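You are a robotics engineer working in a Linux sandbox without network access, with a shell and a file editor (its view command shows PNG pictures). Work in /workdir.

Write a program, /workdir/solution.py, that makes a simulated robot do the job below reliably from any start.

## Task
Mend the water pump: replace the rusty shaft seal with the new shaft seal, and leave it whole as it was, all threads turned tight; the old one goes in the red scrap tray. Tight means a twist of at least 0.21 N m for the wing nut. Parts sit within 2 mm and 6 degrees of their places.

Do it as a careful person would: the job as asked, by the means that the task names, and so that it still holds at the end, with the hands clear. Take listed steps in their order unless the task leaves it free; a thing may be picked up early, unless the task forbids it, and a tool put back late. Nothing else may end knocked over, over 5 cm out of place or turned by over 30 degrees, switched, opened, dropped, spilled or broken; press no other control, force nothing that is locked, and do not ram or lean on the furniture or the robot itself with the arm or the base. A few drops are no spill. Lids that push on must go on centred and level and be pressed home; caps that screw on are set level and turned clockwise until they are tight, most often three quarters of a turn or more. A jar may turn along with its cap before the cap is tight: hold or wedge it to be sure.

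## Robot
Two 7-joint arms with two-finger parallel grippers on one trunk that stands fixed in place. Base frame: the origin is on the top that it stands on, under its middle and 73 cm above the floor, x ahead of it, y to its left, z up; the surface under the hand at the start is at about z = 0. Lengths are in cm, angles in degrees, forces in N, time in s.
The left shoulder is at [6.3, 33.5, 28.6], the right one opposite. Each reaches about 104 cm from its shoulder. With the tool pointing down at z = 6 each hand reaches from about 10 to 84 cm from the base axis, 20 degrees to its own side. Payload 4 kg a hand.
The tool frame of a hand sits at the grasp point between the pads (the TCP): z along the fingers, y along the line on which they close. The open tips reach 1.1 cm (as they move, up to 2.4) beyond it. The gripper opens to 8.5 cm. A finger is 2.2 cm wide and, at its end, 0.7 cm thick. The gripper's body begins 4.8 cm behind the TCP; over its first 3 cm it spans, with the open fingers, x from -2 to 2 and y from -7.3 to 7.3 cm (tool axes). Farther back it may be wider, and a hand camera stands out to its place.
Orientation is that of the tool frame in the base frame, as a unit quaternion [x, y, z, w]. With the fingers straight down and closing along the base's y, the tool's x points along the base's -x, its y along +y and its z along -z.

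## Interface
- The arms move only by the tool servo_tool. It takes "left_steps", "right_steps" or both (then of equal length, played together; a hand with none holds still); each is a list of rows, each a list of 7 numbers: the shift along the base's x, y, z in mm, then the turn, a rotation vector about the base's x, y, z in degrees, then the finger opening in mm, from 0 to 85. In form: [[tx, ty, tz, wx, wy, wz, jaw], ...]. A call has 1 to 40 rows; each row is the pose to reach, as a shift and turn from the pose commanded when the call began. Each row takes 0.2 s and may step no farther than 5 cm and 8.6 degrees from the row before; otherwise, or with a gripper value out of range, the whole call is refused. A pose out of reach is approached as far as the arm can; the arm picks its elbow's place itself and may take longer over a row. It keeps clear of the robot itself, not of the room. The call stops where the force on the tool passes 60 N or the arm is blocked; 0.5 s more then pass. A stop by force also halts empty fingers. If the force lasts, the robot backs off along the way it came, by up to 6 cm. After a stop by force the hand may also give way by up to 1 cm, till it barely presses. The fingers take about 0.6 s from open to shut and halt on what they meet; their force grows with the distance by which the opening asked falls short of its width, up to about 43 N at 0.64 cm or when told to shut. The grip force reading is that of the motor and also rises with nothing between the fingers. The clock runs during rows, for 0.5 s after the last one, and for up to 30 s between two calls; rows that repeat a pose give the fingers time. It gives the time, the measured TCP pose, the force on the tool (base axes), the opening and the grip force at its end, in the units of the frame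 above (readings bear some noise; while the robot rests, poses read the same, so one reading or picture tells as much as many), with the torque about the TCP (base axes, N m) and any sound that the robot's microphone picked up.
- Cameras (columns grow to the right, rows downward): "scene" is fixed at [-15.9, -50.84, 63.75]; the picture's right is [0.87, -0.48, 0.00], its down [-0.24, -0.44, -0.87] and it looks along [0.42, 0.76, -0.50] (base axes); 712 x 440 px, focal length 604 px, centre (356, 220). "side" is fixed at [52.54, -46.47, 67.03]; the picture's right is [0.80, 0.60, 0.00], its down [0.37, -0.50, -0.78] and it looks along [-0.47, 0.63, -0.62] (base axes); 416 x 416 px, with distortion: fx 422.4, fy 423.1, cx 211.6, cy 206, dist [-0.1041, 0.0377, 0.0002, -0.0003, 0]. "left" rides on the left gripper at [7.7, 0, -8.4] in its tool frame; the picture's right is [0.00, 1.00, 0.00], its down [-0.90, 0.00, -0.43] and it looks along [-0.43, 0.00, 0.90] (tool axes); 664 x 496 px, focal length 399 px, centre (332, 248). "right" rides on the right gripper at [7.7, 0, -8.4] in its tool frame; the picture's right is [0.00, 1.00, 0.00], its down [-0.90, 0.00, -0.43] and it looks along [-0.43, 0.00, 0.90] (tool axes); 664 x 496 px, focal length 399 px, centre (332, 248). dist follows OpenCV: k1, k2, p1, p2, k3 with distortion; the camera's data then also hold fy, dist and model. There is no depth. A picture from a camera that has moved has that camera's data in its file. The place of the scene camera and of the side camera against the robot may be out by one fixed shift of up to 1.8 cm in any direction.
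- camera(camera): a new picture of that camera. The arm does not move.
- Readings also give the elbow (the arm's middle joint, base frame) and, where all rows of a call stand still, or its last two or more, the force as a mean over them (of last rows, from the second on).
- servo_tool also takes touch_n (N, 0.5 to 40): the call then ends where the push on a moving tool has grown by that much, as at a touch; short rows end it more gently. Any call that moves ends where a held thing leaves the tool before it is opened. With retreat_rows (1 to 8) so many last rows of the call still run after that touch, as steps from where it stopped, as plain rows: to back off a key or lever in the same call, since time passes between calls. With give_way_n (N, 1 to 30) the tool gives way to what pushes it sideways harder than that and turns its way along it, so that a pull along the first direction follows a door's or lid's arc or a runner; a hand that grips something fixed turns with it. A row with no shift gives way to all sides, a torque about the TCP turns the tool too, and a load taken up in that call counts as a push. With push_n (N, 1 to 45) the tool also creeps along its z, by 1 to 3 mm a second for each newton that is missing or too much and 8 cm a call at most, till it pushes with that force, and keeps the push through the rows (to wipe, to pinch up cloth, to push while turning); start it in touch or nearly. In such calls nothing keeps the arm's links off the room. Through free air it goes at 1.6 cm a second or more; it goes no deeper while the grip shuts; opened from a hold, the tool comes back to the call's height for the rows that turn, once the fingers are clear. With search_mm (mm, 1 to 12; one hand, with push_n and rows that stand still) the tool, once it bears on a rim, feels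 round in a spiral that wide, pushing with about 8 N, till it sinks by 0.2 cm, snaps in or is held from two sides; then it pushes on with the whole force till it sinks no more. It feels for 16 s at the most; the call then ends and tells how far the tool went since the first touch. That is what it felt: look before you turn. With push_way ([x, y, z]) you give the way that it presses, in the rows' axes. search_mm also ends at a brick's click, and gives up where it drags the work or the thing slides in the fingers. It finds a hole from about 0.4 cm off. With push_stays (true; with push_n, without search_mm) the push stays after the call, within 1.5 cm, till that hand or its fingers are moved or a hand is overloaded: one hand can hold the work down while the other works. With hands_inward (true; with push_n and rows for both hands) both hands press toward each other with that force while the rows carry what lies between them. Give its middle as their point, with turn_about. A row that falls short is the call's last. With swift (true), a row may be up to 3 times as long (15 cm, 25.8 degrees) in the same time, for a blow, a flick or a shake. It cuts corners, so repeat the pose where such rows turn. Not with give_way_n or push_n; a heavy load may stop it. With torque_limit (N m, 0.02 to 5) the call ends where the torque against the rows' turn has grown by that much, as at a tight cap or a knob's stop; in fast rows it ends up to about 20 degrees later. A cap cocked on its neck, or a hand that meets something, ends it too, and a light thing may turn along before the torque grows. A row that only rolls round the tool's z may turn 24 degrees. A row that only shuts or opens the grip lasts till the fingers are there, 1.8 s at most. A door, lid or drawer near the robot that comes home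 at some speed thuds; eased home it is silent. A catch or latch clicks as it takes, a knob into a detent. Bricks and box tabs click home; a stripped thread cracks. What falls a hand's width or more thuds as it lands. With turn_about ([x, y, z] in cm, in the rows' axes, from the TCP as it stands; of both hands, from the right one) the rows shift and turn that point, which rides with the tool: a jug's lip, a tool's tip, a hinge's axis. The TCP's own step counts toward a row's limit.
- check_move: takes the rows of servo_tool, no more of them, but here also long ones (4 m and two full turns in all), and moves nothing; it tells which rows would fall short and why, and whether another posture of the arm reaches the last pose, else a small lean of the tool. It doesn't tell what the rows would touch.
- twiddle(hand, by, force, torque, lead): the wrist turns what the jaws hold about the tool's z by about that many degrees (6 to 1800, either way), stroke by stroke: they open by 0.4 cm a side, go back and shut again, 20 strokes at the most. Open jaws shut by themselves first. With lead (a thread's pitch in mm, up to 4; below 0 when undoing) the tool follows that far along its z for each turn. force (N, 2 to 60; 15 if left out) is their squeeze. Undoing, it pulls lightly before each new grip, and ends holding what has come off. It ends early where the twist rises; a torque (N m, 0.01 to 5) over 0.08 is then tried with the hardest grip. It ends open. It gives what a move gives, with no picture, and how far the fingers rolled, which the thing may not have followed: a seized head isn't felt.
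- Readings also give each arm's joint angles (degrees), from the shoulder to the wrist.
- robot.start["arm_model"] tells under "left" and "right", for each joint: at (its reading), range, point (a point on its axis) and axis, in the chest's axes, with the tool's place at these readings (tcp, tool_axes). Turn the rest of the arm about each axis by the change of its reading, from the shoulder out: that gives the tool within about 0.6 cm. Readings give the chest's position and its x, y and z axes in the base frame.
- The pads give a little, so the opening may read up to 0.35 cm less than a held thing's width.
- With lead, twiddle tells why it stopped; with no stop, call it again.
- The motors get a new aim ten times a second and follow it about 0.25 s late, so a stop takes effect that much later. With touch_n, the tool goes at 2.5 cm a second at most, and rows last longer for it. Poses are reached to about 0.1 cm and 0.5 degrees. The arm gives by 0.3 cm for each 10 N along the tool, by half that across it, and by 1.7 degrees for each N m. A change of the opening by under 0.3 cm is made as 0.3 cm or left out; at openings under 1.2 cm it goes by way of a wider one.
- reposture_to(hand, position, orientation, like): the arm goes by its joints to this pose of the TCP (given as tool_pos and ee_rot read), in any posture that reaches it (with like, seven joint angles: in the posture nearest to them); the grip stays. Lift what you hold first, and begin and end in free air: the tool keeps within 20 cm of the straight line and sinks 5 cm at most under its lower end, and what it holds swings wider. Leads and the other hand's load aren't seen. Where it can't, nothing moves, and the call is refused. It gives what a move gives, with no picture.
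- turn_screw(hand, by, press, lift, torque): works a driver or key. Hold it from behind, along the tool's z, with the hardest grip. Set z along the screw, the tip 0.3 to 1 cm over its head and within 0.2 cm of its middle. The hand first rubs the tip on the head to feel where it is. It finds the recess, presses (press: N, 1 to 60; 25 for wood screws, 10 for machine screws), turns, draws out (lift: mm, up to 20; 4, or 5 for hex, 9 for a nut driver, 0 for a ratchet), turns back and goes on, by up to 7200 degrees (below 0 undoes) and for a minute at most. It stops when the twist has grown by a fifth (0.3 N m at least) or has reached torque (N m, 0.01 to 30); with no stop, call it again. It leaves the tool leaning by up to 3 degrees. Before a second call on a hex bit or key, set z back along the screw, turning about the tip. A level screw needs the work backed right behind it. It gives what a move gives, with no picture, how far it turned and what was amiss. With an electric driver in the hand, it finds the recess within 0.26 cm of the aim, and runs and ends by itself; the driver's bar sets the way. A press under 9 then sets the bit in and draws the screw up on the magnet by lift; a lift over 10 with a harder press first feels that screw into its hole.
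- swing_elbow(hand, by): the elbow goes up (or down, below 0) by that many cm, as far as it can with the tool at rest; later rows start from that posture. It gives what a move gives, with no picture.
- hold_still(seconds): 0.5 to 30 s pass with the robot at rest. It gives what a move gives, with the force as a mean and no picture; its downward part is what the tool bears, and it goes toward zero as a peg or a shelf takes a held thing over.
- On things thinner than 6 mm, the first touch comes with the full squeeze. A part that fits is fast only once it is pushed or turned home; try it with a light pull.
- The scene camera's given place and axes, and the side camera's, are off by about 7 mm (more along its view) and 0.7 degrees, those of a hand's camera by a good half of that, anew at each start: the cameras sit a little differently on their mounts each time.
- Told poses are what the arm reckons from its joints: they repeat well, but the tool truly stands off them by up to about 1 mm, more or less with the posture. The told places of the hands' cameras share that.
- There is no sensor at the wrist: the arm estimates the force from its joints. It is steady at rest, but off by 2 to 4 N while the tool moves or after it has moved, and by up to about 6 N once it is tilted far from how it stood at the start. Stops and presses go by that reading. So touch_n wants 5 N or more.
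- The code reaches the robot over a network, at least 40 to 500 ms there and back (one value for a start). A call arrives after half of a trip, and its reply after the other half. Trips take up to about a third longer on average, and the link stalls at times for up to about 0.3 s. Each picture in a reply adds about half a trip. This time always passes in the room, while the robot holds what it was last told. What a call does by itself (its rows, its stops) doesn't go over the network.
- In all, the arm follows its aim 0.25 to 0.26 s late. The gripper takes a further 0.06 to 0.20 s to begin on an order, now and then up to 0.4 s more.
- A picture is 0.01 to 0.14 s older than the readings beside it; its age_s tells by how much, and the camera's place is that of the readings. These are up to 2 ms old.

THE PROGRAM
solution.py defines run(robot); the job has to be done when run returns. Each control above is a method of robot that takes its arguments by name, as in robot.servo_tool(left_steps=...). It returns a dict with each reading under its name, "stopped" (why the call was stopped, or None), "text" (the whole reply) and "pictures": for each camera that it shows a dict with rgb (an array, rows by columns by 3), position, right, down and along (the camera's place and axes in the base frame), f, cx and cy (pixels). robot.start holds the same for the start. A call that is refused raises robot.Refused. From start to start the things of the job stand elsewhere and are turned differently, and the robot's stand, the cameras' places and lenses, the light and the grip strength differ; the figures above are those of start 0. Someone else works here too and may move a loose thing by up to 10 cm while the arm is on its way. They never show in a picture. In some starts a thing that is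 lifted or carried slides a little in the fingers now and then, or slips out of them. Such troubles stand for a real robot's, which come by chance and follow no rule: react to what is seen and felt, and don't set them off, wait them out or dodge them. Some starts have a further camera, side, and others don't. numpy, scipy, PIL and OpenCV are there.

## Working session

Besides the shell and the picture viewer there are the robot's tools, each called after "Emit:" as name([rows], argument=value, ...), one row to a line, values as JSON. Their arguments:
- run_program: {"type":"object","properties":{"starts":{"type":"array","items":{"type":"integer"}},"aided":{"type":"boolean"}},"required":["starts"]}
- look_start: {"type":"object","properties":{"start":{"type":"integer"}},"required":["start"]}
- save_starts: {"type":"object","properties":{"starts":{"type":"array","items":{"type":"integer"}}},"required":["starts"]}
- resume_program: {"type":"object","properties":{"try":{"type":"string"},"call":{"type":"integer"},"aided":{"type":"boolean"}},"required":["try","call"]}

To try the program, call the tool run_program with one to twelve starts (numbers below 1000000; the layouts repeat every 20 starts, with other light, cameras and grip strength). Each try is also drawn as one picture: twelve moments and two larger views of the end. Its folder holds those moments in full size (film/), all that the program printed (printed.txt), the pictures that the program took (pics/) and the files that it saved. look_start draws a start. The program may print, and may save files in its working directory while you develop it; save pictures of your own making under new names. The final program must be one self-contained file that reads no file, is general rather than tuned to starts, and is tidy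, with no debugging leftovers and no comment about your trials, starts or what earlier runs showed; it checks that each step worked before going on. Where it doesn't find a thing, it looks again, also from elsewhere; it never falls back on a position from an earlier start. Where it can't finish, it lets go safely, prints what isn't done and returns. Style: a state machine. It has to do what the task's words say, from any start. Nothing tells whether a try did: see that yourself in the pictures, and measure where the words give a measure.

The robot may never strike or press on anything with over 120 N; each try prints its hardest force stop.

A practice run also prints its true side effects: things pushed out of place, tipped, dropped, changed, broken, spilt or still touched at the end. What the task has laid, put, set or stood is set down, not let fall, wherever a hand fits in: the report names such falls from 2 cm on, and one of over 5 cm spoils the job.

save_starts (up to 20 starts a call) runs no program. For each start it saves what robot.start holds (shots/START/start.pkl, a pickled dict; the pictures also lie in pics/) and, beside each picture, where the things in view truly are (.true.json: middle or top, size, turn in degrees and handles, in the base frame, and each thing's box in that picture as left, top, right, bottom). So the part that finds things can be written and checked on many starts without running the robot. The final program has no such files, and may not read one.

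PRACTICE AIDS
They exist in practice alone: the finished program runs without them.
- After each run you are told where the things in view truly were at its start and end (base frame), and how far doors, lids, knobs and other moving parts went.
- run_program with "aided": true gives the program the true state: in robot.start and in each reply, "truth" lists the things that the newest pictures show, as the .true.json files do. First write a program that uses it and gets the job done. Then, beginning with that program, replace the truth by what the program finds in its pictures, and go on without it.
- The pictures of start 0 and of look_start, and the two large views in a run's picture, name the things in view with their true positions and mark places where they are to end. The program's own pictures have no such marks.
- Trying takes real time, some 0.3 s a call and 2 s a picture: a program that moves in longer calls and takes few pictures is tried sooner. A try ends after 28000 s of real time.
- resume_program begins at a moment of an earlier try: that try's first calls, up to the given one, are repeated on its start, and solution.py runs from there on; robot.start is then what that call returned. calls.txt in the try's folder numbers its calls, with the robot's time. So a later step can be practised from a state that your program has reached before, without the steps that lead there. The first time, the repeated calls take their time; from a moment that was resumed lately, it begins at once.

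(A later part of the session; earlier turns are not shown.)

```bash
cd /workdir && cat src/e_scene.py x_drop.py build.py harness.py
```

```text
# ------------------------------------------------------------- the work place

# A missing thing most likely stands on its foot somewhere; a fallen one may lie any way.
MOUNTED, LOOSE, HELD, MISSING, FALLEN = "mounted", "loose", "held", "missing", "fallen"
SURE = 0.5

MAST = Shape(Solid(5.4, 0, 8, tint="black"), Solid(box(-10, 6, -3.5, 3.5), 7, 12, tint="black"),
             Solid(2.4, 0, 70, Pose((0, 0, 11), turn("y", -12.5)), tint="black"))
COLUMN = Shape(Solid(4.7, 0, 33))
REST_LEAN = 25.0
RESTING_ARM = Shape(Solid(5, -7, 7, Pose(UP * SHOULDER_HEIGHT, turn("x", 90))),
                    Solid(5.3, 4, 47, Pose(UP * SHOULDER_HEIGHT, turn("y", REST_LEAN))))
BACKGROUND = Shape(Solid(box(60, 70, -150, 150), 0, 150),
                   *[Solid(box(-30, 70, y - 40, y + 40), 0, 28) for y in (-96, 96)])


class Thing:
    """One of the job's things: where it was last seen, and where on the pump it belongs."""

    def __init__(self, name, kind, state, seat=(0, 0, 0), pin_top=0.0):
        self.name, self.kind, self.state = name, KINDS[kind], state
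        self.seat, self.pin_top = Pose(seat), pin_top
        self.pose = None
        self.threaded = self.tight = kind == "nut"

    @property
    def body(self):
        return self.kind.shape, self.pose

    @property
    def middle(self):
        return self.pose(self.kind.middle)

    @property
    def cloud(self):
        return self.pose(self.kind.cloud)

    @property
    def astray(self):
        """Whether it lies loose on the pump, or not on its foot."""
        return self.state == LOOSE and (self.pose.lean > 4 or self.pose.t[2] > 2)


class Scene:
    """Where everything is, as far as the pictures have shown."""

    def __init__(self):
        self.pump = self.leaflet = None
        self.bench = np.zeros(MAP.shape[:2], bool)
        self.nuts = [Thing(f"{which} wing nut", "nut", MOUNTED, (0, y, NUT_SEAT), STUD_TOP)
                     for which, y in zip(("first", "second"), STUDS)]
        self.cover = Thing("cover", "cover", MOUNTED, UP * COVER_SEAT, STUD_TOP)
        self.impeller = Thing("impeller", "impeller", MOUNTED, UP * IMPELLER_SEAT, SHAFT_TOP)
        self.old_seal = Thing("rusty seal", "old seal", MOUNTED, UP * SEAL_SEAT, SHAFT_TOP)
        self.new_seal = Thing("new seal", "new seal", MISSING, UP * SEAL_SEAT, SHAFT_TOP)
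        self.tray = Thing("scrap tray", "tray", MISSING)
        self.things = [self.tray, self.cover, self.impeller, *self.nuts, self.old_seal, self.new_seal]

    def those(self, *states):
        return [thing for thing in self.things if thing.state in states]

    def fixtures(self):
        robot = [(MAST, Pose()), (COLUMN, upright(6, 33)), (COLUMN, upright(6, -33))]
        return robot + [(LEAFLET, self.leaflet)] * bool(self.leaflet)

    def bodies(self, but=None, states=(MOUNTED, LOOSE, HELD)):
        return [(PUMP, self.pump), *self.fixtures(), *[t.body for t in self.those(*states) if t is not but]]

    def place_pump(self, pose):
        self.pump = pose
        for thing in self.those(MOUNTED):
            thing.pose = pose @ thing.seat

    def shift_pump(self, move):
        self.pump = move @ self.pump
        for thing in self.those(MOUNTED):
            thing.pose = move @ thing.pose

    def assembly(self):
        return [(PUMP, self.pump)] + [thing.body for thing in self.those(MOUNTED)]

    def unfinished(self):
        """The parts that are not yet in place, in the order in which they go on."""
        return [thing for thing in (self.new_seal, self.impeller, self.cover, *self.nuts)
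                if thing.state != MOUNTED or thing in self.nuts and not thing.tight]

    def over_tray(self, point):
        return self.tray.state == LOOSE and bool((abs(self.tray.pose.local(point)[:2]) < (6, 4.5)).all())

    def scrapped(self):
        seal = self.old_seal
        return seal.state == LOOSE and self.over_tray(seal.middle)

    def floor(self, thing, spot):
        """Height of what the thing would rest on at that spot."""
        point = (*spot[:2], 0)
        if thing is self.tray:
            return 0.0
        if abs(self.pump.local(point)).max() < 7:
            return PLATE_TOP
        return TRAY_FLOOR if self.over_tray(point) else 0.0

    def top_at(self, point):
        """Height of the topmost thing at that place."""
        plumb = np.linspace((*point[:2], 0), (*point[:2], 30), 61)
        return plumb[distance_to(self.bodies(), plumb, 1) < 0.5, 2].max(initial=0.0)

    def note_bench(self, view):
        self.bench |= view.from_above(view.tinted("bench") > view.silhouette(self.bodies()), 0) > 0.5

    def refit_pump(self, view, but=None):
        """Takes up the small offset of the arm in its present posture."""
        riders = [t for t in self.those(MOUNTED) if t is not but and t not in self.nuts]
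        others = [t.body for t in self.those(MOUNTED, HELD) if t not in riders]
        self.shift_pump(fit([view], [(PUMP, self.pump)] + [t.body for t in riders],
                            self.pump, (0.1, 0.1, 0, 0, 0, 0), others))

    def inspect(self, view, thing):
        """Measures the turn and the height of a part on its pin; returns the height of its foot."""
        self.refit_pump(view, thing)
        kind, others, seat = thing.kind, self.bodies(thing), self.pump @ thing.seat
        freedom = (0.02, 0.02, 0.3, 0, 0, 10 * (kind.period > 0))
        score, pose = settle([view], kind, upright(*seat.t[:2], thing.pose.t[2], thing.pose.yaw), freedom, others)
        if score < SURE + 0.15:
            guesses = [seat.at_height(z).turned(yaw) for z in np.arange(seat.t[2], thing.pin_top, 0.3)
                       for yaw in range(0, kind.period % 360 or 1, 12)]
            guesses = best(((view.edge_score([(kind.shape, p)], others), p) for p in guesses), 3)
            score, pose = best([(score, pose)] + [settle([view], kind, p, freedom, others) for _, p in guesses])[0]
        if score < SURE - 0.15:
            thing.state, thing.threaded, thing.tight = FALLEN, False, False
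            raise Setback(f"the {thing.name} is not in its place")
        thing.pose = upright(*seat.t[:2], pose.t[2], pose.yaw)
        return pose.t[2]

    def review(self, view):
        """Brings the loose things up to date with a picture."""
        shown = []
        for thing in self.those(LOOSE):
            others = self.bodies(thing)
            if view.covers(thing.kind, thing.pose, others):
                score, pose = settle([view], thing.kind, thing.pose, ON_LEVEL, others, 0.5)
                if score > SURE - 0.1:
                    thing.pose = pose
                    shown.append(thing)
                elif np.linalg.norm(view.pose.t - thing.middle) < 50:
                    thing.state = FALLEN if thing.astray else MISSING
        for thing in self.those(MISSING) + [t for t in self.those(LOOSE) if t not in shown and not t.astray]:
            others = self.bodies(thing)
            for score, pose in best(detect(view, thing.kind, others, lambda spot: self.floor(thing, spot))):
                moved = thing.state == LOOSE and score > SURE + 0.15 and 1 < apart(pose.t, thing.pose.t) < 15
                if (moved or thing.state == MISSING and score > SURE) and view.covers(thing.kind, pose, others):
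                    thing.pose, thing.state = pose, LOOSE
        self.note_bench(view)

    def oddness(self, thing, pose):
        """What to take off the score of a pose in which the thing would hover, sink in or be upside down."""
        points = pose(thing.kind.shape.points)
        gap = min(points[:, 2].min(), distance_to(self.bodies(thing), points, 5).min())
        return max(abs(gap) - 0.35, 0.0) / 4 + 0.04 * (pose.lean > 150)

    def adopt(self, thing, views, found, least):
        """Takes the best of the scored poses as that of the lost thing, if its score is high enough."""
        kind, others = thing.kind, self.bodies(thing)
        for score, pose in best((score - self.oddness(thing, pose), pose) for score, pose in found):
            floor = self.floor(thing, pose.t)
            if pose.lean < 25 and abs(pose.t[2] - floor) < 1:
                level = settle(views, kind, upright(*pose.t[:2], floor, pose.yaw), ON_LEVEL, others, 0.3)
                score, pose = best([level, (score - 0.03, pose)])[0]
            edges = np.mean([view.edge_score([(kind.shape, pose)], others) for view in views])
            if score > least and edges > least - 0.1:
                thing.pose, thing.state = pose, LOOSE

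    def find_on_pin(self, thing, views):
        """Finds the thing if it has fallen over its shaft or stud."""
        kind, others, seat = thing.kind, self.bodies(thing), self.pump @ thing.seat
        views = [view for view in views if view.covers(kind, seat.at_height(thing.pin_top), others)]
        if len(views) > 1:
            guesses = [seat.raised(h).turned(kind.period * k / 12) for h in (0, 1.5, 3) for k in range(12)]
            found = refine(views, kind, likeliest(views, kind, guesses, others, 1), others, 1)
            self.adopt(thing, views, found, SURE + 0.08)

    def relocate(self, thing, views):
        """Finds the thing, however it lies, in close pictures of one place."""
        kind, others = thing.kind, self.bodies(thing)
        for point in sightings(views, kind, others):
            close = [view for view in views if view.covers(kind, Pose(point - kind.middle), others, 0.4)]
            if len(close) > 1 and thing.state != LOOSE:
                self.adopt(thing, close, locate(close, kind, point, others), SURE - 0.03)

    def free_spots(self, thing, arm):
        """Spots of bare bench for the thing, the roomiest and handiest first."""
        bare = cv2.morphologyEx(self.bench.astype(np.uint8), cv2.MORPH_CLOSE, disc(3))
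        edge = cv2.distanceTransform(np.pad(bare, 1), cv2.DIST_L2, 5)[1:-1, 1:-1] * CELL
        spots, edge = MAP[::4, ::4].reshape(-1, 2), edge[::4, ::4].ravel() - thing.kind.radius
        room = distance_to(self.bodies(thing), np.c_[spots, np.full(len(spots), 0.3)], 20) - thing.kind.radius
        reach = np.linalg.norm(spots - arm.shoulder[:2], axis=1)
        column = np.hypot(spots[:, 0] - 6, abs(spots[:, 1]) - 33)
        merit = (np.minimum(room, 6) - 0.1 * np.linalg.norm(spots - self.pump(2 * thing.seat.t)[:2], axis=1)
                 - 0.3 * np.maximum([abs(reach - 47) - 14, 20 - column, 8 - spots[:, 0]], 0).sum(0))
        merit[(edge < 0.5) | (room < 1.5)] = -np.inf
        chosen = []
        while len(chosen) < 10 and np.isfinite(merit.max()):
            chosen.append(spots[merit.argmax()])
            merit[np.linalg.norm(spots - chosen[-1], axis=1) < 7] = -np.inf
        return chosen


# practice drops: opens the gripper on the way; skips the threading to save time
def hook(j):
    g=np.random.default_rng(int(abs(j.arms[0].pose.t[0])*1000+abs(j.arms[1].pose.t[1])*100)+SEED);drops=Counter()
    glide=Arm.glide
    def gl(a,*tools,**k):
        import sys
        f=sys._getframe(2)
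        if f.f_code.co_name=='carry' and len(tools)>1 and j.sure_hold and j.thing.state==HELD:
            key=(j.thing.name,j.scene.old_seal.state==MOUNTED)
            drops[key]+=1
            if drops[key]<=NDROP and g.random()<PDROP.get(j.thing.name.split()[-1],0):
                n=g.integers(1,len(tools)+1);glide(a,*tools[:n]);w=a.load_width;a.load_width=0
                print('DROP',j.thing.name,_fp(a.pose))
                a.jaw=a.width+g.uniform(.3,1.5)
                a.follow(line(a.pose,tools[min(n,len(tools)-1)],3.2)+[tools[min(n,len(tools)-1)]]*2,checked=False);a.set_jaw(0);a.load_width=w;a.check_load();tools=tools[n:] or tools[-1:]
        return glide(a,*tools,**k)
    Arm.glide=gl
    def start_thread(j):
        j.thing.threaded=j.thing.tight=True;return j.choose
    if SKIP: Job.start_thread=start_thread
CFG['hook']=hook;SEED=0;NDROP=1;SKIP=True;PDROP=dict(nut=.6,cover=.4,impeller=.5,seal=.9)
"""build.py final | dev [extra.py ...] [@run:call]"""
import sys,glob,re,pickle,base64
def source(): return ''.join(open(f).read() for f in sorted(glob.glob('/workdir/src/*.py')))
def dev_source():
    s=source();job=s[s.index('class Job'):]
    names=re.findall(r'    def (\w+)\(self\):',job)
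    states=[n for n in names if re.search(r'self\.%s\b(?!\()'%n,job)]
    return s+'\nSTATES=%r\n'%states+open('/workdir/harness.py').read()
if __name__=='__main__':
    s=source() if sys.argv[1]=='final' else dev_source()
    for a in sys.argv[2:]:
        if a[0]=='@':
            run,n=a[1:].split(':');s+="\nCFG['snap']=%r\n"%base64.b64encode(pickle.dumps(pickle.load(open(f'/workdir/runs/{run}/log.pkl','rb'))['snaps'][int(n)]))
        else: s+='\n'+(open(a).read() if a.endswith('.py') else a)+'\n'
    open('/workdir/solution.py','w').write(s);exec(s,{'__name__':'x'});print(len(s.split('\n')),'lines')

# ======== dev harness (not part of the final program)
import pickle as _pk, time as _tm, traceback as _tb, base64 as _b64, zlib as _zl, io as _io
np.set_printoptions(suppress=True,precision=2,linewidth=200)
CFG=dict(stop=None,snap=None,hook=None)
_S=dict(n=0,t=0,log=[],snaps={},truth=None,pic=0,last=None)
def _fp(p): return 'None' if p is None else '(%.2f %.2f %.2f y%.1f l%.1f)'%(*p.t,wrap(p.yaw),p.lean)
class _Proxy:
    def __init__(s,robot): s._r=robot;s.start=robot.start;s.Refused=robot.Refused
    def __getattr__(s,name):
        def call(**k):
            _S['n']+=1
            try: r=getattr(s._r,name)(**k)
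            except s.Refused as e:
                _S['log'].append((name,k,str(e)));print('   !! refused',name,str(e)[:300]);raise
            q={a:b for a,b in r.items() if a!='pictures'};q['pictures']={c:{a:b for a,b in p.items() if a!='rgb'} for c,p in (r.get('pictures') or {}).items()}
            _S['log'].append((name,k,q));_S['t']=r.get('t',_S['t'])
            if name=='camera': _S['truth']=r.get('truth');_S['pic']+=1
            else:
                ex=[l for l in r['text'].split('\n') if l and not l.startswith(('t:','left_','right_','chest')) and 'allow a turn' not in l and 'changed by as much as was asked' not in l]
                if ex: print('   >> #%d'%_S['n'],name,' | '.join(ex)[:330])
            return r
        return call
class _P(_pk.Pickler):
    def persistent_id(s,o):
        if isinstance(o,_Proxy): return ('robot',)
        if isinstance(o,View): return ('none',)
        if isinstance(o,Kind): return ('kind',[k for k,v in KINDS.items() if v is o][0])
        if isinstance(o,type) and globals().get(o.__name__) is o and o.__name__!='Counter': return ('cls',o.__name__)
        if isinstance(o,np.ndarray) and o.ndim==3: return ('none',)
def _dump(job):
    f=_io.BytesIO();_P(f).dump(job);return _zl.compress(f.getvalue())
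def _undump(b,robot):
    class U(_pk.Unpickler):
        def persistent_load(s,i): return {'robot':lambda:robot,'none':lambda:None,'kind':lambda:KINDS[i[1]],'cls':lambda:globals()[i[1]]}[i[0]]()
    job=U(_io.BytesIO(_zl.decompress(b))).load();job.overviews=[];job.views=[];job.__dict__.setdefault("tour",[]);job.__dict__.setdefault("examined",[]);[a.__dict__.setdefault("trail",[]) for a in job.arms];return job
_TN={'cover':'cover','impeller':'impeller','rusty seal':'rusty','new seal':'new shaft','scrap tray':'tray'}
def _true(thing):
    T=[t for t in _S['truth'] or [] if _TN.get(thing.name,'nut') in t['name'] and 'centre' in t]
    if not T or thing.pose is None: return ''
    c=thing.pose((thing.kind.shape.low+thing.kind.shape.high)/2);t=min(T,key=lambda t:np.linalg.norm(c-t['centre']))
    return 'err %s ty%.0f tl%s'%(c-t['centre'],wrap(t['yaw']+90),t['tilt'])
def _wrap(cls,name,before=None,after=None):
    f=getattr(cls,name)
    def g(*a,**k):
        m=before(*a,**k) if before else None
        r=f(*a,**k)
        if after: after(r,m,*a,**k)
        return r
    g.__name__=name;setattr(cls,name,g)
class _Stop(BaseException): pass
def _state(name):
    def before(job):
        print('[%s] #%d t%.0f cpu%.0f'%(name,_S['n'],_S['t'],_tm.process_time()),job.arm.side,job.thing and job.thing.name,job.target,_fp(job.arm.pose),'w%.2f'%job.arm.width)
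        _S['snaps'].setdefault(_S['n'],(name,_S['pic'],_dump(job)))
        if CFG['stop'] and CFG['stop'](name,job): raise _Stop()
    _wrap(Job,name,before)
import inspect as _in
for _n in STATES: _state(_n)
def _rv(shown,m,scene,view,*a):
    for t,(st,p) in zip(scene.things,m):
        if t.state!=st or (p is not None and np.linalg.norm(p.t-t.pose.t)>.25): print('   pic%d review'%(_S['pic']-1),t.name,st,'->',t.state,_fp(t.pose),'s%.2f'%view.score(t.kind,t.pose,scene.bodies(t)),_true(t))
_wrap(Scene,'review',lambda s,*a:[(t.state,t.pose) for t in s.things],_rv)
_wrap(Scene,'inspect',None,lambda r,m,s,v,t:print('   pic%d inspect'%(_S['pic']-1),t.name,_fp(t.pose),'s%.2f'%v.score(t.kind,t.pose,s.bodies(t)),_true(t)))
_wrap(Job,'check_hold',lambda j,v:v.tool@j.grasp.inverse(),lambda r,m,j,v:print('   pic%d hold'%(_S['pic']-1),r,_fp(j.thing.pose),'slid',(j.thing.middle-m(j.thing.kind.middle))@v.tool.R,spin_of(j.thing.pose.R@m.R.T)@v.tool.R,'s%.2f'%v.score(j.thing.kind,j.thing.pose,j.scene.bodies(j.thing)),_true(j.thing)))
def _fh(r,m,j):
    t=j.thing;t.pose=j.arm.measured@j.grasp.inverse();print('   pic%d hold'%(_S['pic']-1),'Found' if (j.grasp.t!=m).any() else 'Unknown',_fp(t.pose),'slid 0 0 0 0 0 0 misfit%.2f'%misfit(t.kind,j.grasp),_true(t))
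_wrap(Job,'find_hold',lambda j:j.grasp.t,_fh)
_wrap(Scene,'adopt',None,lambda r,m,s,t,vs,f,l:(l<SURE or t.state==LOOSE) and print('   pic%d relocate'%(_S['pic']-1),t.name,t.state,*([_fp(t.pose),'s%.2f'%np.mean([v.score(t.kind,t.pose,s.bodies(t)) for v in vs]),_true(t)] if t.state==LOOSE else [])))
_wrap(Job,'calibrate',None,lambda r,m,j:print('   calibrated',j.arm.side,_fp(j.scene.pump),j.arm.lens.error.t,spin_of(j.arm.lens.error.R),'leaflet',_fp(j.scene.leaflet)))
_wrap(Arm,'feel',None,lambda r,m,a,z,f:r>.01 and print('   feel short %.2f at z %.2f'%(r,a.pose.t[2]),a.reading('contact_force')))
_wrap(Job,'drive',None,lambda r,m,j,a,**k:(j.arm.squeeze>2.5 or abs(r)>1) and print('   drive %.0f left %.0f g%.1f'%(a,r,j.arm.squeeze),j.arm.reading('torque')[2],j.arm.reading('contact_force')))
def run(robot):
    robot=_Proxy(robot)
    try:
        if CFG['snap']:
            name,_,b=_pk.loads(_b64.b64decode(CFG['snap']));job=_undump(b,robot);state=getattr(job,name)
        else: job=Job(robot);state=None
        if CFG['hook']: state=CFG['hook'](job) or state
        if state: job.survey=state
        job.run()
    except _Stop: print('dev stop')
    except Exception: print(_tb.format_exc())
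    finally:
        if not CFG.get('offline'):
            _pk.dump(dict(start={k:v for k,v in robot.start.items() if k!='pictures'},log=_S['log'],snaps=_S['snaps']),open('log.pkl','wb'));print('\n'*2000)
```

```bash
cd /workdir && cat src/a_geom.py src/b_shapes.py
```

```text
"""Mends the water pump: nuts, cover and impeller off, seals changed, all put back and tightened.

The hand cameras find each thing by fitting a model of its shape to their pictures.
A state machine (Job) takes each next step from what is then on the pump.
Lengths are in cm, angles in degrees and forces in N, all in the base frame unless said otherwise.
"""

from collections import Counter
from itertools import groupby, islice, product

import cv2
import numpy as np
from scipy.optimize import minimize
from scipy.spatial.transform import Rotation


# ------------------------------------------------------------------ geometry

UP = np.array([0.0, 0.0, 1.0])


def turn(axis, degrees):
    """Rotation matrix about 'x', 'y' or 'z'."""
    c, s = np.cos(np.radians(degrees)), np.sin(np.radians(degrees))
    i = "xyz".index(axis)
    j, k = (i + 1) % 3, (i + 2) % 3
    m = np.eye(3)
    m[j, j], m[j, k], m[k, j], m[k, k] = c, -s, s, c
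    return m


def spin(vector):
    """Rotation matrix of a rotation vector in degrees."""
    return Rotation.from_rotvec(vector, degrees=True).as_matrix()


def spin_of(matrix):
    """Rotation vector, in degrees, of a rotation matrix."""
    return Rotation.from_matrix(matrix).as_rotvec(degrees=True)


def heading(vector):
    return float(np.degrees(np.arctan2(vector[1], vector[0])))


def wrap(angle, period=360.0):
    return (angle + period / 2) % period - period / 2


def unit(vectors):
    return vectors / (np.linalg.norm(vectors, axis=-1, keepdims=True) + 1e-12)


def apart(a, b):
    """Distance between two points as seen from above."""
    return float(np.hypot(a[0] - b[0], a[1] - b[1]))


class Pose:
    """A rigid frame: origin t and axes R (as columns)."""

    def __init__(self, t=(0, 0, 0), R=None):
        self.t = np.array(t, float)
        self.R = np.eye(3) if R is None else R

    def __call__(self, points):
        return np.asarray(points, float) @ self.R.T + self.t

    def __matmul__(self, other):
        return Pose(self(other.t), self.R @ other.R)

    def inverse(self):
        return Pose(-self.t @ self.R, self.R.T)

    def local(self, points):
        return (np.asarray(points, float) - self.t) @ self.R

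    def shifted(self, shift):
        return Pose(self.t + shift, self.R)

    def raised(self, height):
        return self.shifted(UP * height)

    def at_height(self, z):
        return self.raised(z - self.t[2])

    def turned(self, degrees):
        """The same frame, turned about the vertical through its origin."""
        return Pose(self.t, turn("z", degrees) @ self.R)

    @property
    def yaw(self):
        return heading(self.R[:, 1]) - 90.0

    @property
    def lean(self):
        return float(np.degrees(np.arccos(np.clip(self.R[2, 2], -1, 1))))


def upright(x, y, z=0.0, yaw=0.0):
    return Pose((x, y, z), turn("z", yaw))


class Solid:
    """A circle (given by its radius) or an anticlockwise convex polygon,
    drawn out along the z axis of its frame from low to high."""

    def __init__(self, section, low, high, frame=None, bore=0.0, tint=None, traced=True):
        self.section, self.low, self.high, self.bore = section, low, high, bore
        self.frame = frame or Pose()
        self.tint, self.traced = tint, traced
        self.radius = section if np.isscalar(section) else None
        if self.radius:
            rims = [self._circle(r) for r in (self.radius, bore) if r]
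            outline = rims[0][0]
        else:
            outline = np.array(section, float)
            sides = np.roll(outline, -1, 0) - outline
            self.normals = unit(sides[:, ::-1] * [1, -1])
            self.offsets = (self.normals * outline).sum(1)
            rims = [self._line(*pair) for pair in zip(outline, sides)]
        points, tangents = (np.vstack(column) for column in zip(*rims))
        self.corners = self.frame(self._at_both_ends(outline))
        self.points = self.frame(self._at_both_ends(points))
        self.tangents = np.tile(tangents, (2, 1)) @ self.frame.R[:, :2].T

    @staticmethod
    def _circle(radius):
        a = np.linspace(0, 2 * np.pi, int(10 + 20 * radius ** 0.8), endpoint=False)
        return radius * np.c_[np.cos(a), np.sin(a)], np.c_[-np.sin(a), np.cos(a)]

    @staticmethod
    def _line(start, side):
        n = int(1 + 5 * np.sqrt(np.linalg.norm(side)))
        return start + np.outer((np.arange(n) + 0.5) / n, side), np.tile(unit(side), (n, 1))

    def _at_both_ends(self, flat):
        return np.vstack([np.c_[flat, np.full(len(flat), z)] for z in (self.low, self.high)])

    def moved(self, pose):
        return Solid(self.section, self.low, self.high, pose @ self.frame,
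                     self.bore, self.tint, self.traced)

    def distance(self, points):
        """Roughly the distance to the surface; below zero inside."""
        p = self.frame.local(points)
        if self.radius:
            r = np.hypot(p[..., 0], p[..., 1])
            side = np.maximum(r - self.radius, self.bore - r) if self.bore else r - self.radius
        else:
            side = (p[..., :2] @ self.normals.T - self.offsets).max(-1)
        end = np.maximum(self.low - p[..., 2], p[..., 2] - self.high)
        outside = np.hypot(np.maximum(side, 0), np.maximum(end, 0))
        return outside + np.minimum(np.maximum(side, end), 0)


class Shape:
    """A thing made of solids. A body is a shape together with its pose."""

    def __init__(self, *solids):
        self.solids = solids
        traced = [s for s in solids if s.traced] or solids
        self.points = np.vstack([s.points for s in traced])
        self.tangents = np.vstack([s.tangents for s in traced])
        self.corners = np.vstack([s.corners for s in solids])
        self.low, self.high = self.corners.min(0), self.corners.max(0)


def box(x0, x1, y0, y1):
    return [(x0, y0), (x1, y0), (x1, y1), (x0, y1)]


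def bar(start, end, width):
    """The rectangle of that width along a line."""
    start, end = np.array(start), np.array(end)
    side = unit(end - start)[::-1] * [1, -1] * width / 2
    return [start + side, end + side, end - side, start - side]


def distance_to(bodies, points, limit):
    """Distance of each point to the nearest of the bodies, up to a limit."""
    nearest = np.full(points.shape[:-1], float(limit))
    for shape, pose in bodies:
        p = pose.local(points)
        within = (p > shape.low - limit) & (p < shape.high + limit)
        close = within[..., 0] & within[..., 1] & within[..., 2]
        if close.any():
            p = p[close]
            nearest[close] = np.min([nearest[close]] + [s.distance(p) for s in shape.solids], 0)
    return nearest


def line(start, end, step, twist=8.4):
    """Poses from start (left out) to end, no more than step and twist apart."""
    shift, rotation = end.t - start.t, spin_of(end.R @ start.R.T)
    n = int(max(np.linalg.norm(shift) / step, np.linalg.norm(rotation) / twist)) + 1
    return [Pose(start.t + shift * k / n, spin(rotation * k / n) @ start.R)
            for k in range(1, n + 1)]


def lines(poses, step, twist=8.4):
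    """The same through several poses."""
    return [pose for start, end in zip(poses, poses[1:]) for pose in line(start, end, step, twist)]


# ------------------------------------------------------- shapes of the things
# The pump's frame: z along the shaft, the studs on y, the outlet toward -x.
# A part's frame lies in the middle of its foot and is turned like the pump's.

ALONG_X = np.array([[0.0, 0, 1], [1, 0, 0], [0, 1, 0]])
STUDS = (-5.6, 5.6)
STUD_TOP, SHAFT_TOP = 15.8, 14.0
SEAL_SEAT, IMPELLER_SEAT, COVER_SEAT, NUT_SEAT = 10.7, 12.2, 10.4, 14.1
PLATE_TOP, TRAY_FLOOR = 0.6, 0.4
WING = [(0.82, 0.12), (1.6, 1.1), (1.45, 1.9), (1.03, 1.9), (0.48, 0.8)]
VANE = [(1.0, 0.55), (1.1, 1.35), (0.9, 2.1), (0.42, 2.8)]

PLATE = Solid(box(-7, 7, -7, 7), 0, PLATE_TOP)
PUMP = Shape(
    PLATE,
    *[Solid(0.47, 1.12, 1.13, Pose((x, y, 0))) for x in (-5.8, 5.8) for y in (-5.8, 5.8)],
    Solid(5.2, PLATE_TOP, 7.8, tint="black", traced=False),
    Solid(4.7, 2.0, 7.8, tint="green", traced=False),
    Solid(box(-7.6, -3, -2.7, 2.7), 2, 6.5, tint="black", traced=False),
    Solid(4.2, 7.8, 9.6, tint="green", traced=False),
    Solid(4.4, 9.6, COVER_SEAT, tint="green"),
    Solid(box(-1.1, 1.1, -6.6, 6.6), 9.5, COVER_SEAT + 0.05, tint="green", traced=False),
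    Solid(3.52, COVER_SEAT, SEAL_SEAT, tint="steel"),
    Solid(0.5, SEAL_SEAT, SHAFT_TOP - 0.15, traced=False),
    Solid(0.41, SHAFT_TOP - 1, SHAFT_TOP),
    *[Solid(0.3, COVER_SEAT, STUD_TOP - 0.2, Pose((0, y, 0)), traced=False) for y in STUDS],
    *[Solid(0.2, STUD_TOP - 1, STUD_TOP, Pose((0, y, 0))) for y in STUDS])
COVER = Shape(
    Solid(4.2, 0, 3.3, tint="green"),
    Solid(3.6, 0, 0.005),
    Solid(4.0, 3.0, 3.78, tint="green"),
    Solid(1.7, 3.7, 5.8, tint="green", traced=False),
    Solid(1.61, 5.99, 6.0, bore=1.23, tint="brass"),
    Solid(1.18, -6.6, -3, Pose((0, 0, 1.7), ALONG_X), tint="green"),
    Solid(box(-0.3, 0.3, -5, 5), 0, 3, tint="green", traced=False),
    *[Solid(0.84, 0, 3.7, Pose((0, y, 0)), bore=0.36, tint="green") for y in STUDS])
NUT = Shape(
    Solid(0.75, 0, 0.93, bore=0.33, tint="brass"),
    *[Solid(WING, -0.16, 0.16, Pose(R=turn("z", a) @ ALONG_X), tint="brass") for a in (0, 180)])
IMPELLER = Shape(
    Solid(2.9, 0, 0.25, bore=0.55, tint="brass"),
    Solid(1.1, 0.1, 1.9, bore=0.55, tint="brass"),
    *[Solid(bar(VANE[i], VANE[i + 1], 0.15), 0.25, 0.9 - 0.08 * i, Pose(R=turn("z", a)), tint="brass")
      for i in range(3) for a in range(0, 360, 60)])
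NEW_SEAL = Shape(Solid(1.26, 0, 1.5, bore=0.58, tint="black"))
OLD_SEAL = Shape(Solid(1.26, 0, 1.5, bore=0.58, tint="rust"))
WHOLE_PUMP = Shape(*PUMP.solids,
                   *[s.moved(Pose(UP * COVER_SEAT)) for s in COVER.solids],
                   *[s.moved(Pose((0, y, NUT_SEAT))) for s in NUT.solids for y in STUDS])
TRAY = Shape(Solid(box(-6.3, 6.3, -4.8, 4.8), 0, TRAY_FLOOR, tint="red", traced=False),
             *[Solid(box(x - 0.15, x + 0.15, -4.7, 4.7), 0, 3, tint="red") for x in (-6.35, 6.35)],
             *[Solid(box(-6.2, 6.2, y - 0.15, y + 0.15), 0, 3, tint="red") for y in (-4.85, 4.85)])
LEAFLET = Shape(Solid(box(-0.05, 0, -21, 21), 0, 29.7, Pose(R=turn("y", 27)), tint="print"),
                Solid([(0.2, 0), (19.3, 0), (13.4, 26)], -20.9, 20.9, Pose(R=turn("x", 90)), traced=False))


class Kind:
    """How a kind of thing looks and where the fingers can take it.

    middle:   height of its middle over its foot
    blob:     radius of its patch of colour, seen from above
    period:   the turn after which it looks the same again (0 if it is round)
    step:     the turn from one way of gripping it to the next
    sway:     the greatest lean at which it may be let go
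    handles:  for each place that the pads can close on, the usual one first: its middle, its width
              along x, y and z (0 where they can't), and how far below the middle the finger tips go
    """

    def __init__(self, shape, tint, middle, blob, period, step=0.0, sway=0.0, handles=()):
        self.shape, self.tint, self.middle, self.blob = shape, tint, UP * middle, blob
        self.period, self.step, self.sway, self.handles = period, step, sway, handles
        self.radius = np.hypot(*shape.corners.T[:2]).max()
        corners = shape.corners[::len(shape.corners) // 30 | 1] - self.middle
        self.cloud = self.middle + np.vstack([corners * scale for scale in (0.95, 0.65, 0.35)])

    def lowest(self, pose):
        return pose(self.shape.corners)[:, 2].min()

    def grounded(self, rotation):
        """The pose in which it touches level ground when it is turned like that."""
        pose = Pose(-rotation @ self.middle, rotation)
        return pose.raised(-self.lowest(pose))


SEAL_HANDLE = ((0, 0, 0.8), (2.57, 2.57, 1.5), 0.55)
KINDS = {
    "pump": Kind(WHOLE_PUMP, "green", middle=12.0, blob=4.6, period=360),
    "tray": Kind(TRAY, "red", middle=1.5, blob=5.5, period=180),
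    "nut": Kind(NUT, "brass", middle=0.8, blob=0.9, period=180, step=30, sway=36,
                handles=[((0, 0, 1.1), (0, 3.2, 0), 0.8), ((0, 0, 0.55), (1.5, 3.2, 2.6), 0.35)]),
    "cover": Kind(COVER, "green", middle=2.0, blob=4.2, period=360, step=22.5, sway=45,
                  handles=[((0, 0, 5.1), (3.4, 3.4, 0), 0.9), ((-5.8, 0, 1.7), (0, 2.4, 2.4), 0.8),
                           *[((0, 1.04 * y, 1.85), (1.7, 0, 3.7), 0.8) for y in STUDS]]),
    "impeller": Kind(IMPELLER, "brass", middle=0.6, blob=2.9, period=60, step=22.5, sway=63,
                     handles=[((0, 0, 1.5), (2.2, 2.2, 0), 0.5), ((0, 0, 0.2), (5.8, 5.8, 0), 0.9)]),
    "old seal": Kind(OLD_SEAL, "rust", middle=0.75, blob=1.3, period=0, step=7.5, sway=180, handles=[SEAL_HANDLE]),
    "new seal": Kind(NEW_SEAL, "black", middle=0.75, blob=1.3, period=0, step=7.5, sway=45, handles=[SEAL_HANDLE]),
}
```

```bash
cd /workdir && cat src/c_view.py
```

```text
# -------------------------------------------------------------------- vision

CAMERA_MOUNT = Pose((7.68, 0, -8.42), turn("y", -25.47) @ turn("z", 90))
RAY_STEPS = np.r_[np.geomspace(0.06, 4, 26), np.arange(4.8, 22, 0.8)]
CELL = 0.25
MAP = np.moveaxis(np.mgrid[-20:70:CELL, -60:60:CELL], 0, -1)

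# How far a fit may move a thing: along x, y, z in cm, about them in degrees.
ON_LEVEL = (1, 1, 0.02, 0.2, 0.2, 15)
GRIPPED = (0.2, 0.1, 0.02, 0.3, 0.3, 4)
SLID = (0.5, 0.1, 0.5, 5, 10, 5)
FREE = (1, 1, 1, 15, 15, 15)
LENS_DOUBT = (0.2, 0.2, 0.4, 0.3, 0.3, 0.3)


def sample(image, pixels):
    """Bilinear values of an image at an (n, m, 2) array of pixels."""
    return cv2.remap(image, pixels.astype(np.float32), None, cv2.INTER_LINEAR,
                     borderMode=cv2.BORDER_CONSTANT)


def disc(radius):
    size = 2 * int(round(radius)) + 1
    return cv2.getStructuringElement(cv2.MORPH_ELLIPSE, (size, size))


def tip_reach(width):
    """How far the finger tips stand beyond the TCP at an opening."""
    return float(np.interp(width, [0, 3, 4.5, 6, 8.5], [2.4, 2.35, 2.15, 1.9, 1.1]))


def finger_shape(width):
    """The fingers and their links in the tool frame, as they block the view."""
    w, tip = width / 2, tip_reach(width)
    solids = []
    for frame in (Pose(), Pose(R=turn("z", 180))):
        solids += [Solid(box(-1.15, 1.15, w, w + 0.8), tip - 3.9, tip + 0.05, frame),
                   Solid(box(-0.8, 0.8, w, w + 1.6), tip - 5, tip - 0.9, frame),
                   Solid(box(-1.4, 1.4, w + 0.3, w + 3), -4.5, tip - 3.7, frame),
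                   Solid(box(-2.0, 2.0, w + 1.5, w + 4.5), -5.5, tip - 4.6, frame)]
    return Shape(*solids)


class Lens:
    """What is known of a hand camera: its true place and how it shows the bench."""

    def __init__(self):
        self.error = Pose()
        self.offset = np.zeros(3)
        self.calibrated = False
        self.bench = None


class View:
    """A picture of a hand camera, with the place it was taken from."""

    def __init__(self, picture, tcp, width, lens):
        self.rgb = cv2.GaussianBlur(np.asarray(picture["rgb"], np.float32), (0, 0), 0.8)
        self.size = np.array(self.rgb.shape[1::-1])
        self.f = picture["f"]
        self.centre = np.array([picture["cx"], picture["cy"]]) - 0.5
        axes = np.c_[picture["right"], picture["down"], picture["along"]]
        self.told = Pose(picture["position"], Rotation.from_matrix(axes).as_matrix())
        self.offset = (self.told @ CAMERA_MOUNT.inverse()).t - tcp
        self.lens = lens
        r, g, b = np.moveaxis(np.log(self.rgb + 2), -1, 0)
        self.colour = np.dstack([r - g, g - b, g])
        gx, gy = (cv2.Sobel(self.rgb, -1, i, 1 - i, scale=1 / 8) for i in (1, 0))
        xx, xy, yy = (gx * gx).mean(2), (gx * gy).mean(2), (gy * gy).mean(2)
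        floor = (1.2 + 0.02 * self.rgb.mean(2)) ** 2
        self.grain = np.dstack([xx - yy, 2 * xy]) / (xx + yy + floor)[..., None]
        fingers = self.silhouette([(finger_shape(width), self.tool)])
        self.field = 1 - cv2.dilate(fingers, disc(3 if lens.calibrated else 18))
        if lens.bench is None:
            ahead = np.moveaxis(np.mgrid[10:32, -35:35, 0:1], 0, -1)[:, :, 0]
            pixels = self.project(ahead)
            lens.bench = np.median(sample(self.colour, pixels)[sample(self.field, pixels) > 0], 0)

    @property
    def pose(self):
        return self.told.shifted(-self.lens.offset) @ self.lens.error

    @property
    def tool(self):
        return self.told.shifted(-self.lens.offset) @ CAMERA_MOUNT.inverse()

    def project(self, points):
        p = self.pose.local(points)
        return self.centre + self.f * p[..., :2] / np.maximum(p[..., 2:], 0.5)

    def scale_at(self, point):
        """Pixels per cm."""
        return self.f / max(self.pose.local(point)[2], 5.0)

    def on_plane(self, pixels, z):
        """Where the rays through the pixels meet the level plane at z."""
        pose, flat = self.pose, (np.asarray(pixels, float) - self.centre) / self.f
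        rays = flat @ pose.R[:, :2].T + pose.R[:, 2]
        return pose.t + rays * (z - pose.t[2]) / np.minimum(rays[..., 2:], -1e-3)

    def from_above(self, mask, z):
        """A mask of the picture, laid out on the map at height z."""
        points = np.dstack([MAP, np.full(MAP.shape[:2], z)])
        return sample(mask.astype(np.float32), self.project(points).clip(-9, 9999))

    def tinted(self, tint):
        """Mask of the pixels of a colour."""
        red, yellow, light = np.moveaxis(self.colour - self.lens.bench, -1, 0)
        tests = {
            "bench": lambda: (abs(red) < 0.07) & (abs(yellow) < 0.07) & (abs(light + 0.2) < 0.5),
            "white": lambda: (light - 3 * yellow > 0.35) & (abs(red) < 0.12) & (light > -0.1),
            "black": lambda: (light < -0.7) & (abs(red + 0.05) < 0.18) & (abs(yellow + 0.08) < 0.2),
            "deep black": lambda: light < -2.0,
            "glint": lambda: (light > 0.2) & (self.rgb[..., 0] > 0.9 * self.rgb[..., 0].max()),
            "green": lambda: red < -0.45,
            "brass": lambda: (yellow > 0.2) & (red > -0.15) & (red < np.maximum(0.6 * yellow, 2 * yellow - 0.7)),
            "rust": lambda: (red > 0.2) & (yellow > 0.15 * red) & (yellow < 1.3 * red),
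            "red": lambda: (red > 0.45) & (yellow < 0.15 * red),
        }
        return tests[tint]() * self.field

    def silhouette(self, bodies, tint=None):
        """Mask of the pixels that the bodies cover, or only those that may show a tint."""
        mask = np.zeros(self.size[::-1], np.uint8)
        for shape, pose in bodies:
            for solid in shape.solids:
                wanted = tint is None or solid.tint in (tint, "print")
                if wanted or solid.tint == "steel":
                    pixels = (self.project(pose(solid.corners)) * 16).round().astype(np.int32)
                    cv2.fillConvexPoly(mask, cv2.convexHull(pixels), int(wanted), shift=4)
        return mask

    def evidence(self, tint, others):
        """For each pixel: 1 if no other body explains its tint, -1 if it shows open ground, else 0."""
        known = cv2.dilate(self.silhouette(others), disc(2))
        found = self.tinted(tint) > cv2.dilate(self.silhouette(others, tint), disc(4))
        if tint == "black":
            # In front of other bodies, only its deep black wall tells rubber from shadow.
            wall = cv2.erode(found * self.tinted("deep black"), disc(1))
            found &= (known == 0) | (cv2.dilate(wall, disc(9)) > 0)
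        return np.where(found, 1, -1.0 * (self.field > known)).astype(np.float32)

    def sees(self, points, bodies):
        """Which points are in the picture, hidden by neither a finger nor a body."""
        pixels = self.project(points)
        seen = ((pixels > 4) & (pixels < self.size - 5)).all(1)
        seen[seen] = self.field[tuple(pixels[seen].round().astype(int).T[::-1])] > 0
        seen[seen] = in_sight(self.pose.t, points[seen], bodies)
        return seen

    def covers(self, kind, pose, others, share=0.75):
        """Whether that share of such a thing would be in sight at that pose."""
        return self.sees(pose(kind.cloud), others).mean() > share

    def visible_edges(self, bodies, others):
        """The bodies' edge points in sight, with their pixels and normals."""
        points = np.vstack([pose(shape.points) for shape, pose in bodies])
        tangents = np.vstack([shape.tangents @ pose.R.T for shape, pose in bodies])
        seen = self.sees(points, [*bodies, *others])
        pixels = self.project(points[seen])
        along = unit(self.project(points[seen] + 0.01 * tangents[seen]) - pixels)
        return points[seen], pixels, along[:, ::-1] * [1, -1]

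    def agreement(self, pixels, normals):
        """From -1 to 1: how clearly an edge with that normal runs through each pixel."""
        x, y = normals.T
        return (sample(self.grain, pixels) * np.c_[x * x - y * y, 2 * x * y]).sum(-1)

    def best_shift(self, pixels, normals, span):
        """The shift, within span pixels, that lays the edges best on the picture's."""
        if len(pixels) < 12:
            return np.zeros(2), 0.0
        steps = 1.5 * np.arange(-int(span / 1.5), int(span / 1.5) + 1)
        shifts = np.stack(np.meshgrid(steps, steps), -1).reshape(-1, 1, 2)
        every = len(pixels) // 400 + 1
        merit = self.agreement(shifts + pixels[::every], normals[::every]).mean(1)
        return shifts[merit.argmax(), 0], float(merit.max())

    def nearest_edges(self, pixels, normals, reach):
        """The edge of the picture next to each pixel along its normal, and its weight."""
        steps = np.arange(-reach - 1, reach + 1.1, 0.5)
        profile = sample(self.rgb, pixels[:, None] + normals[:, None] * steps[:, None])
        slope = np.linalg.norm(profile[:, 2:] - profile[:, :-2], axis=2)
        before, here, after = slope[:, :-2], slope[:, 1:-1], slope[:, 2:]
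        steps = steps[2:-2]
        merit = (here >= before) * (here >= after) * here / (here + 12)
        best = (np.arange(len(pixels)), (merit * np.exp(-(steps / reach) ** 2)).argmax(1))
        bend = np.maximum(2 * here[best] - before[best] - after[best], 1e-3)
        offset = steps[best[1]] + np.clip(0.25 * (after[best] - before[best]) / bend, -0.5, 0.5)
        found = pixels + normals * offset[:, None]
        return found, self.agreement(found[None], normals)[0].clip(0, 1) * (merit[best] > 0)

    def edge_score(self, bodies, others=(), span=0.0):
        """From 0 to 1: how well the bodies' edges show, up to span cm aside."""
        _, pixels, normals = self.visible_edges(bodies, others)
        return self.best_shift(pixels, normals, span * self.scale_at(bodies[0][1].t))[1]

    def tint_score(self, kind, pose, others):
        """Up to 1: how well the thing's colour fills its outline and ends there."""
        inside, tinted = self.silhouette([(kind.shape, pose)], kind.tint), self.tinted(kind.tint)
        if kind.tint == "brass":
            tinted |= self.tinted("glint")
        pixels = np.argwhere(inside)
        pixels = pixels[::len(pixels) // 200 + 1]
        top = pose(kind.shape.corners)[:, 2].max()
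        seen = pixels[self.sees(self.on_plane(pixels[:, ::-1], top), others)]
        if len(seen) < 0.25 * len(pixels) + 5:
            return 0.0
        around = cv2.dilate(inside, disc(0.5 * self.scale_at(pose.t))) * self.field
        around = around > cv2.dilate(inside | self.silhouette(others), disc(1))
        return tinted[tuple(seen.T)].mean() - tinted[around].sum() / (around.sum() + 20)

    def score(self, kind, pose, others):
        """Up to 1: how well the picture shows such a thing at that pose."""
        return (self.edge_score([(kind.shape, pose)], others) + self.tint_score(kind, pose, others)) / 2


def in_sight(eye, points, bodies):
    """Which points no body hides from the eye."""
    path = points[:, None] + unit(eye - points)[:, None] * RAY_STEPS[:, None]
    return (distance_to(bodies, path, 0.01) > -0.01).all(1)


def fit(views, bodies, pivot, freedom, others=(), span=0.0, lens=None):
    """The move about the pivot that lays the bodies' edges on those of the pictures.

    They are first looked for up to span cm aside. A lens is fitted along, if given.
    """
    spread = np.r_[freedom, LENS_DOUBT if lens else ()]

    def move_for(x):
        step = x * spread
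        if lens:
            lens.error = Pose(step[6:9], spin(step[9:]))
        return Pose(pivot(step[:3]), spin(pivot.R @ step[3:6])) @ Pose(-pivot.t)

    def misses(x):
        move = move_for(x)
        return np.concatenate([((view.project(move(points)) - found) * normals).sum(1)
                               for view, points, normals, found, _ in matches])

    x, ones = np.zeros(len(spread)), np.eye(len(spread))
    for reach, aside in ((5, span), (4, 0), (3, 0), (2, 0), (2, 0)):
        move, matches = move_for(x), []
        for view in views:
            points, pixels, normals = view.visible_edges([(s, move @ p) for s, p in bodies], others)
            if len(points) >= 12:
                shift, _ = view.best_shift(pixels, normals, aside * view.scale_at(points.mean(0)))
                matches.append((view, move.local(points), normals,
                                *view.nearest_edges(pixels + shift, normals, reach)))
        if not matches:
            break
        trust = np.concatenate([match[-1] for match in matches])
        for tolerance in (50 if aside else reach, reach / 2, reach / 3):
            miss = misses(x)
            slopes = np.array([misses(x + 1e-3 * e) - miss for e in ones]) / 1e-3
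            weighted = slopes * trust / (1 + (miss / tolerance) ** 2) / 4
            x = x - np.linalg.solve(weighted @ slopes.T + ones, weighted @ miss + x)
    return move_for(x)


def settle(views, kind, pose, freedom, others, span=0.0, axes=None):
    """The pose near the given one that fits the pictures best, with its score."""
    pivot = Pose(pose(kind.middle), axes)
    pose = fit(views, [(kind.shape, pose)], pivot, freedom, others, span) @ pose
    return np.mean([view.score(kind, pose, others) for view in views]), pose


def patches(maps, heights, radius):
    """Middles of up to three patches, in maps of those heights, that are like a disc of that radius."""
    inner, outer = (np.array([cv2.filter2D(plan, -1, d / d.sum()) for plan in maps])
                    for d in (disc(radius / CELL), disc(1.8 * radius / CELL)))
    merit, found = inner - outer, []
    while len(found) < 3 and merit.max() > 0.15:
        level, i, j = np.unravel_index(merit.argmax(), merit.shape)
        merit[:, np.linalg.norm(MAP - MAP[i, j], axis=-1) < 2 * radius] = 0
        found.append(np.r_[MAP[i, j], heights[level]])
    return found


def best(scored, count=1):
    """The best of some (score, ...) tuples."""
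    return sorted(scored, key=lambda entry: -entry[0])[:count]


def overlap(view, evidence, kind, pose, span):
    """The pose, up to span cm aside, at which the outline covers most evidence, with its share."""
    middle = pose(kind.middle)
    outline = view.silhouette([(kind.shape, pose)], kind.tint)
    x, y, w, h = cv2.boundingRect(outline)
    if w * h == 0:
        return 0.0, pose
    n = int(span * view.scale_at(middle))
    window = sample(evidence, np.dstack(np.meshgrid(np.arange(x - n, x + w + n),
                                                    np.arange(y - n, y + h + n))))
    sums = cv2.matchTemplate(np.where(window, window, -0.3), outline[y:y + h, x:x + w].astype(np.float32), cv2.TM_CCORR)
    _, total, _, at = cv2.minMaxLoc(sums)
    shift = view.on_plane(view.project(middle) + at - n, middle[2]) - middle
    return total / (outline.sum() + (window > 0).sum()), pose.shifted(shift)


def detect(view, kind, others, floor=lambda point: 0.0):
    """Poses at which the picture may show such a thing on its foot, with their scores."""
    evidence, z, found = view.evidence(kind.tint, others), kind.middle[2], []
    for spot in patches([view.from_above(evidence > 0, z)], [z], kind.blob):
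        guesses = [overlap(view, evidence, kind, upright(*spot[:2], floor(spot), yaw), 0.8 * kind.blob)
                   for yaw in range(0, kind.period or 1, 12)]
        found += best(settle([view], kind, pose, ON_LEVEL, others, 0.4)
                      for share, pose in best(guesses, 5) if share > 0.12)
    return found


def sightings(views, kind, others):
    """Points, at any height, at which the pictures agree on a patch of the thing's colour."""
    evidence, heights = [view.evidence(kind.tint, others) for view in views], np.arange(kind.middle[2], 19)
    votes = [sum(view.from_above(e, z) for view, e in zip(views, evidence)).clip(0, 3) * (1 - z / 100)
             for z in heights]
    return patches(votes, heights, kind.blob)


def likeliest(views, kind, guesses, others, span):
    """The three guesses whose edges show best, up to span cm aside."""
    scored = ((sum(view.edge_score([(kind.shape, pose)], others, span) for view in views), pose)
              for pose in guesses)
    return [pose for _, pose in best(scored, 3)]


def refine(views, kind, guesses, others, span):
    """Fits the guesses, then poses like the best fit: turned about its axis, upside down, or nudged."""
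    found = [settle(views, kind, pose, FREE, others, span) for pose in guesses]

    def rivals(rotations, enough):
        return [pose @ Pose(kind.middle, rotation) @ Pose(-kind.middle)
                for score, pose in best(found) if SURE - 0.2 < score < enough for rotation in rotations]

    for flip, span in ((0, 0.1), (180, 0.3 * kind.blob), (0, 0.1)):
        turns = [turn("z", yaw) @ turn("x", flip) for yaw in range(0, kind.period or 1, 10)]
        found += [settle(views, kind, pose, FREE, others, span)
                  for pose in likeliest(views, kind, rivals(turns, 1), others, span)]
    for nudge in np.random.default_rng(0).normal(0, 18, (int(40 / kind.blob), 3)):
        found += [settle(views, kind, pose, FREE, others, 0.4) for pose in rivals([spin(nudge)], SURE + 0.15)]
    return found


def locate(views, kind, point, others):
    """Poses, turned any way, at which the pictures may show the thing near the point, with their scores."""
    evidence = [view.evidence(kind.tint, others) for view in views]
    eyes = np.array([view.pose.t for view in views])

    def placed(rotation):
        pose = Pose(point - rotation @ kind.middle, rotation)
        shares, poses = zip(*(overlap(view, e, kind, pose, 0.8 + 0.4 * kind.blob) for view, e in zip(views, evidence)))
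        rays = unit([p(kind.middle) for p in poses] - eyes)
        across = np.eye(3) - rays[:, :, None] * rays[:, None]
        shift = np.linalg.solve(across.sum(0) + 1e-3 * np.eye(3), np.einsum("nij,nj->i", across, eyes - point))
        return np.mean(shares), pose.shifted(shift)

    guesses = []
    for lean in range(0, 181 if kind.period else 91, 18):
        ways = np.linspace(0, 360, 1 + int(18 * np.sin(np.radians(lean))), endpoint=False)
        guesses += best((placed(turn("z", way) @ turn("y", lean) @ turn("z", yaw))
                         for way in ways for yaw in range(0, kind.period or 1, 20)), 3)
    return refine(views, kind, [pose for share, pose in best(guesses, 20) if share > 0.08], others, 0.3)


def find_leaflet(views):
    """Pose of the sheet that covers most white and least bench, or None."""
    maps = [view.tinted("white").astype(np.float32) - view.tinted("bench") for view in views]

    def cost(x):
        sheet = [(LEAFLET, upright(x[0], x[1], 0, x[2]))]
        return -sum(float(m[v.silhouette(sheet, "print") > 0].sum()) for v, m in zip(views, maps))

    first = min(np.mgrid[24:60:6, -32:33:8, -30:31:30].reshape(3, -1).T, key=cost)
    simplex = first + np.vstack([np.zeros(3), np.diag([3, 4, 12])])
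    result = minimize(cost, first, method="Nelder-Mead",
                      options={"initial_simplex": simplex, "xatol": 0.1, "fatol": 20})
    return upright(*result.x[:2], 0, result.x[2]) if result.fun < -1500 else None
```

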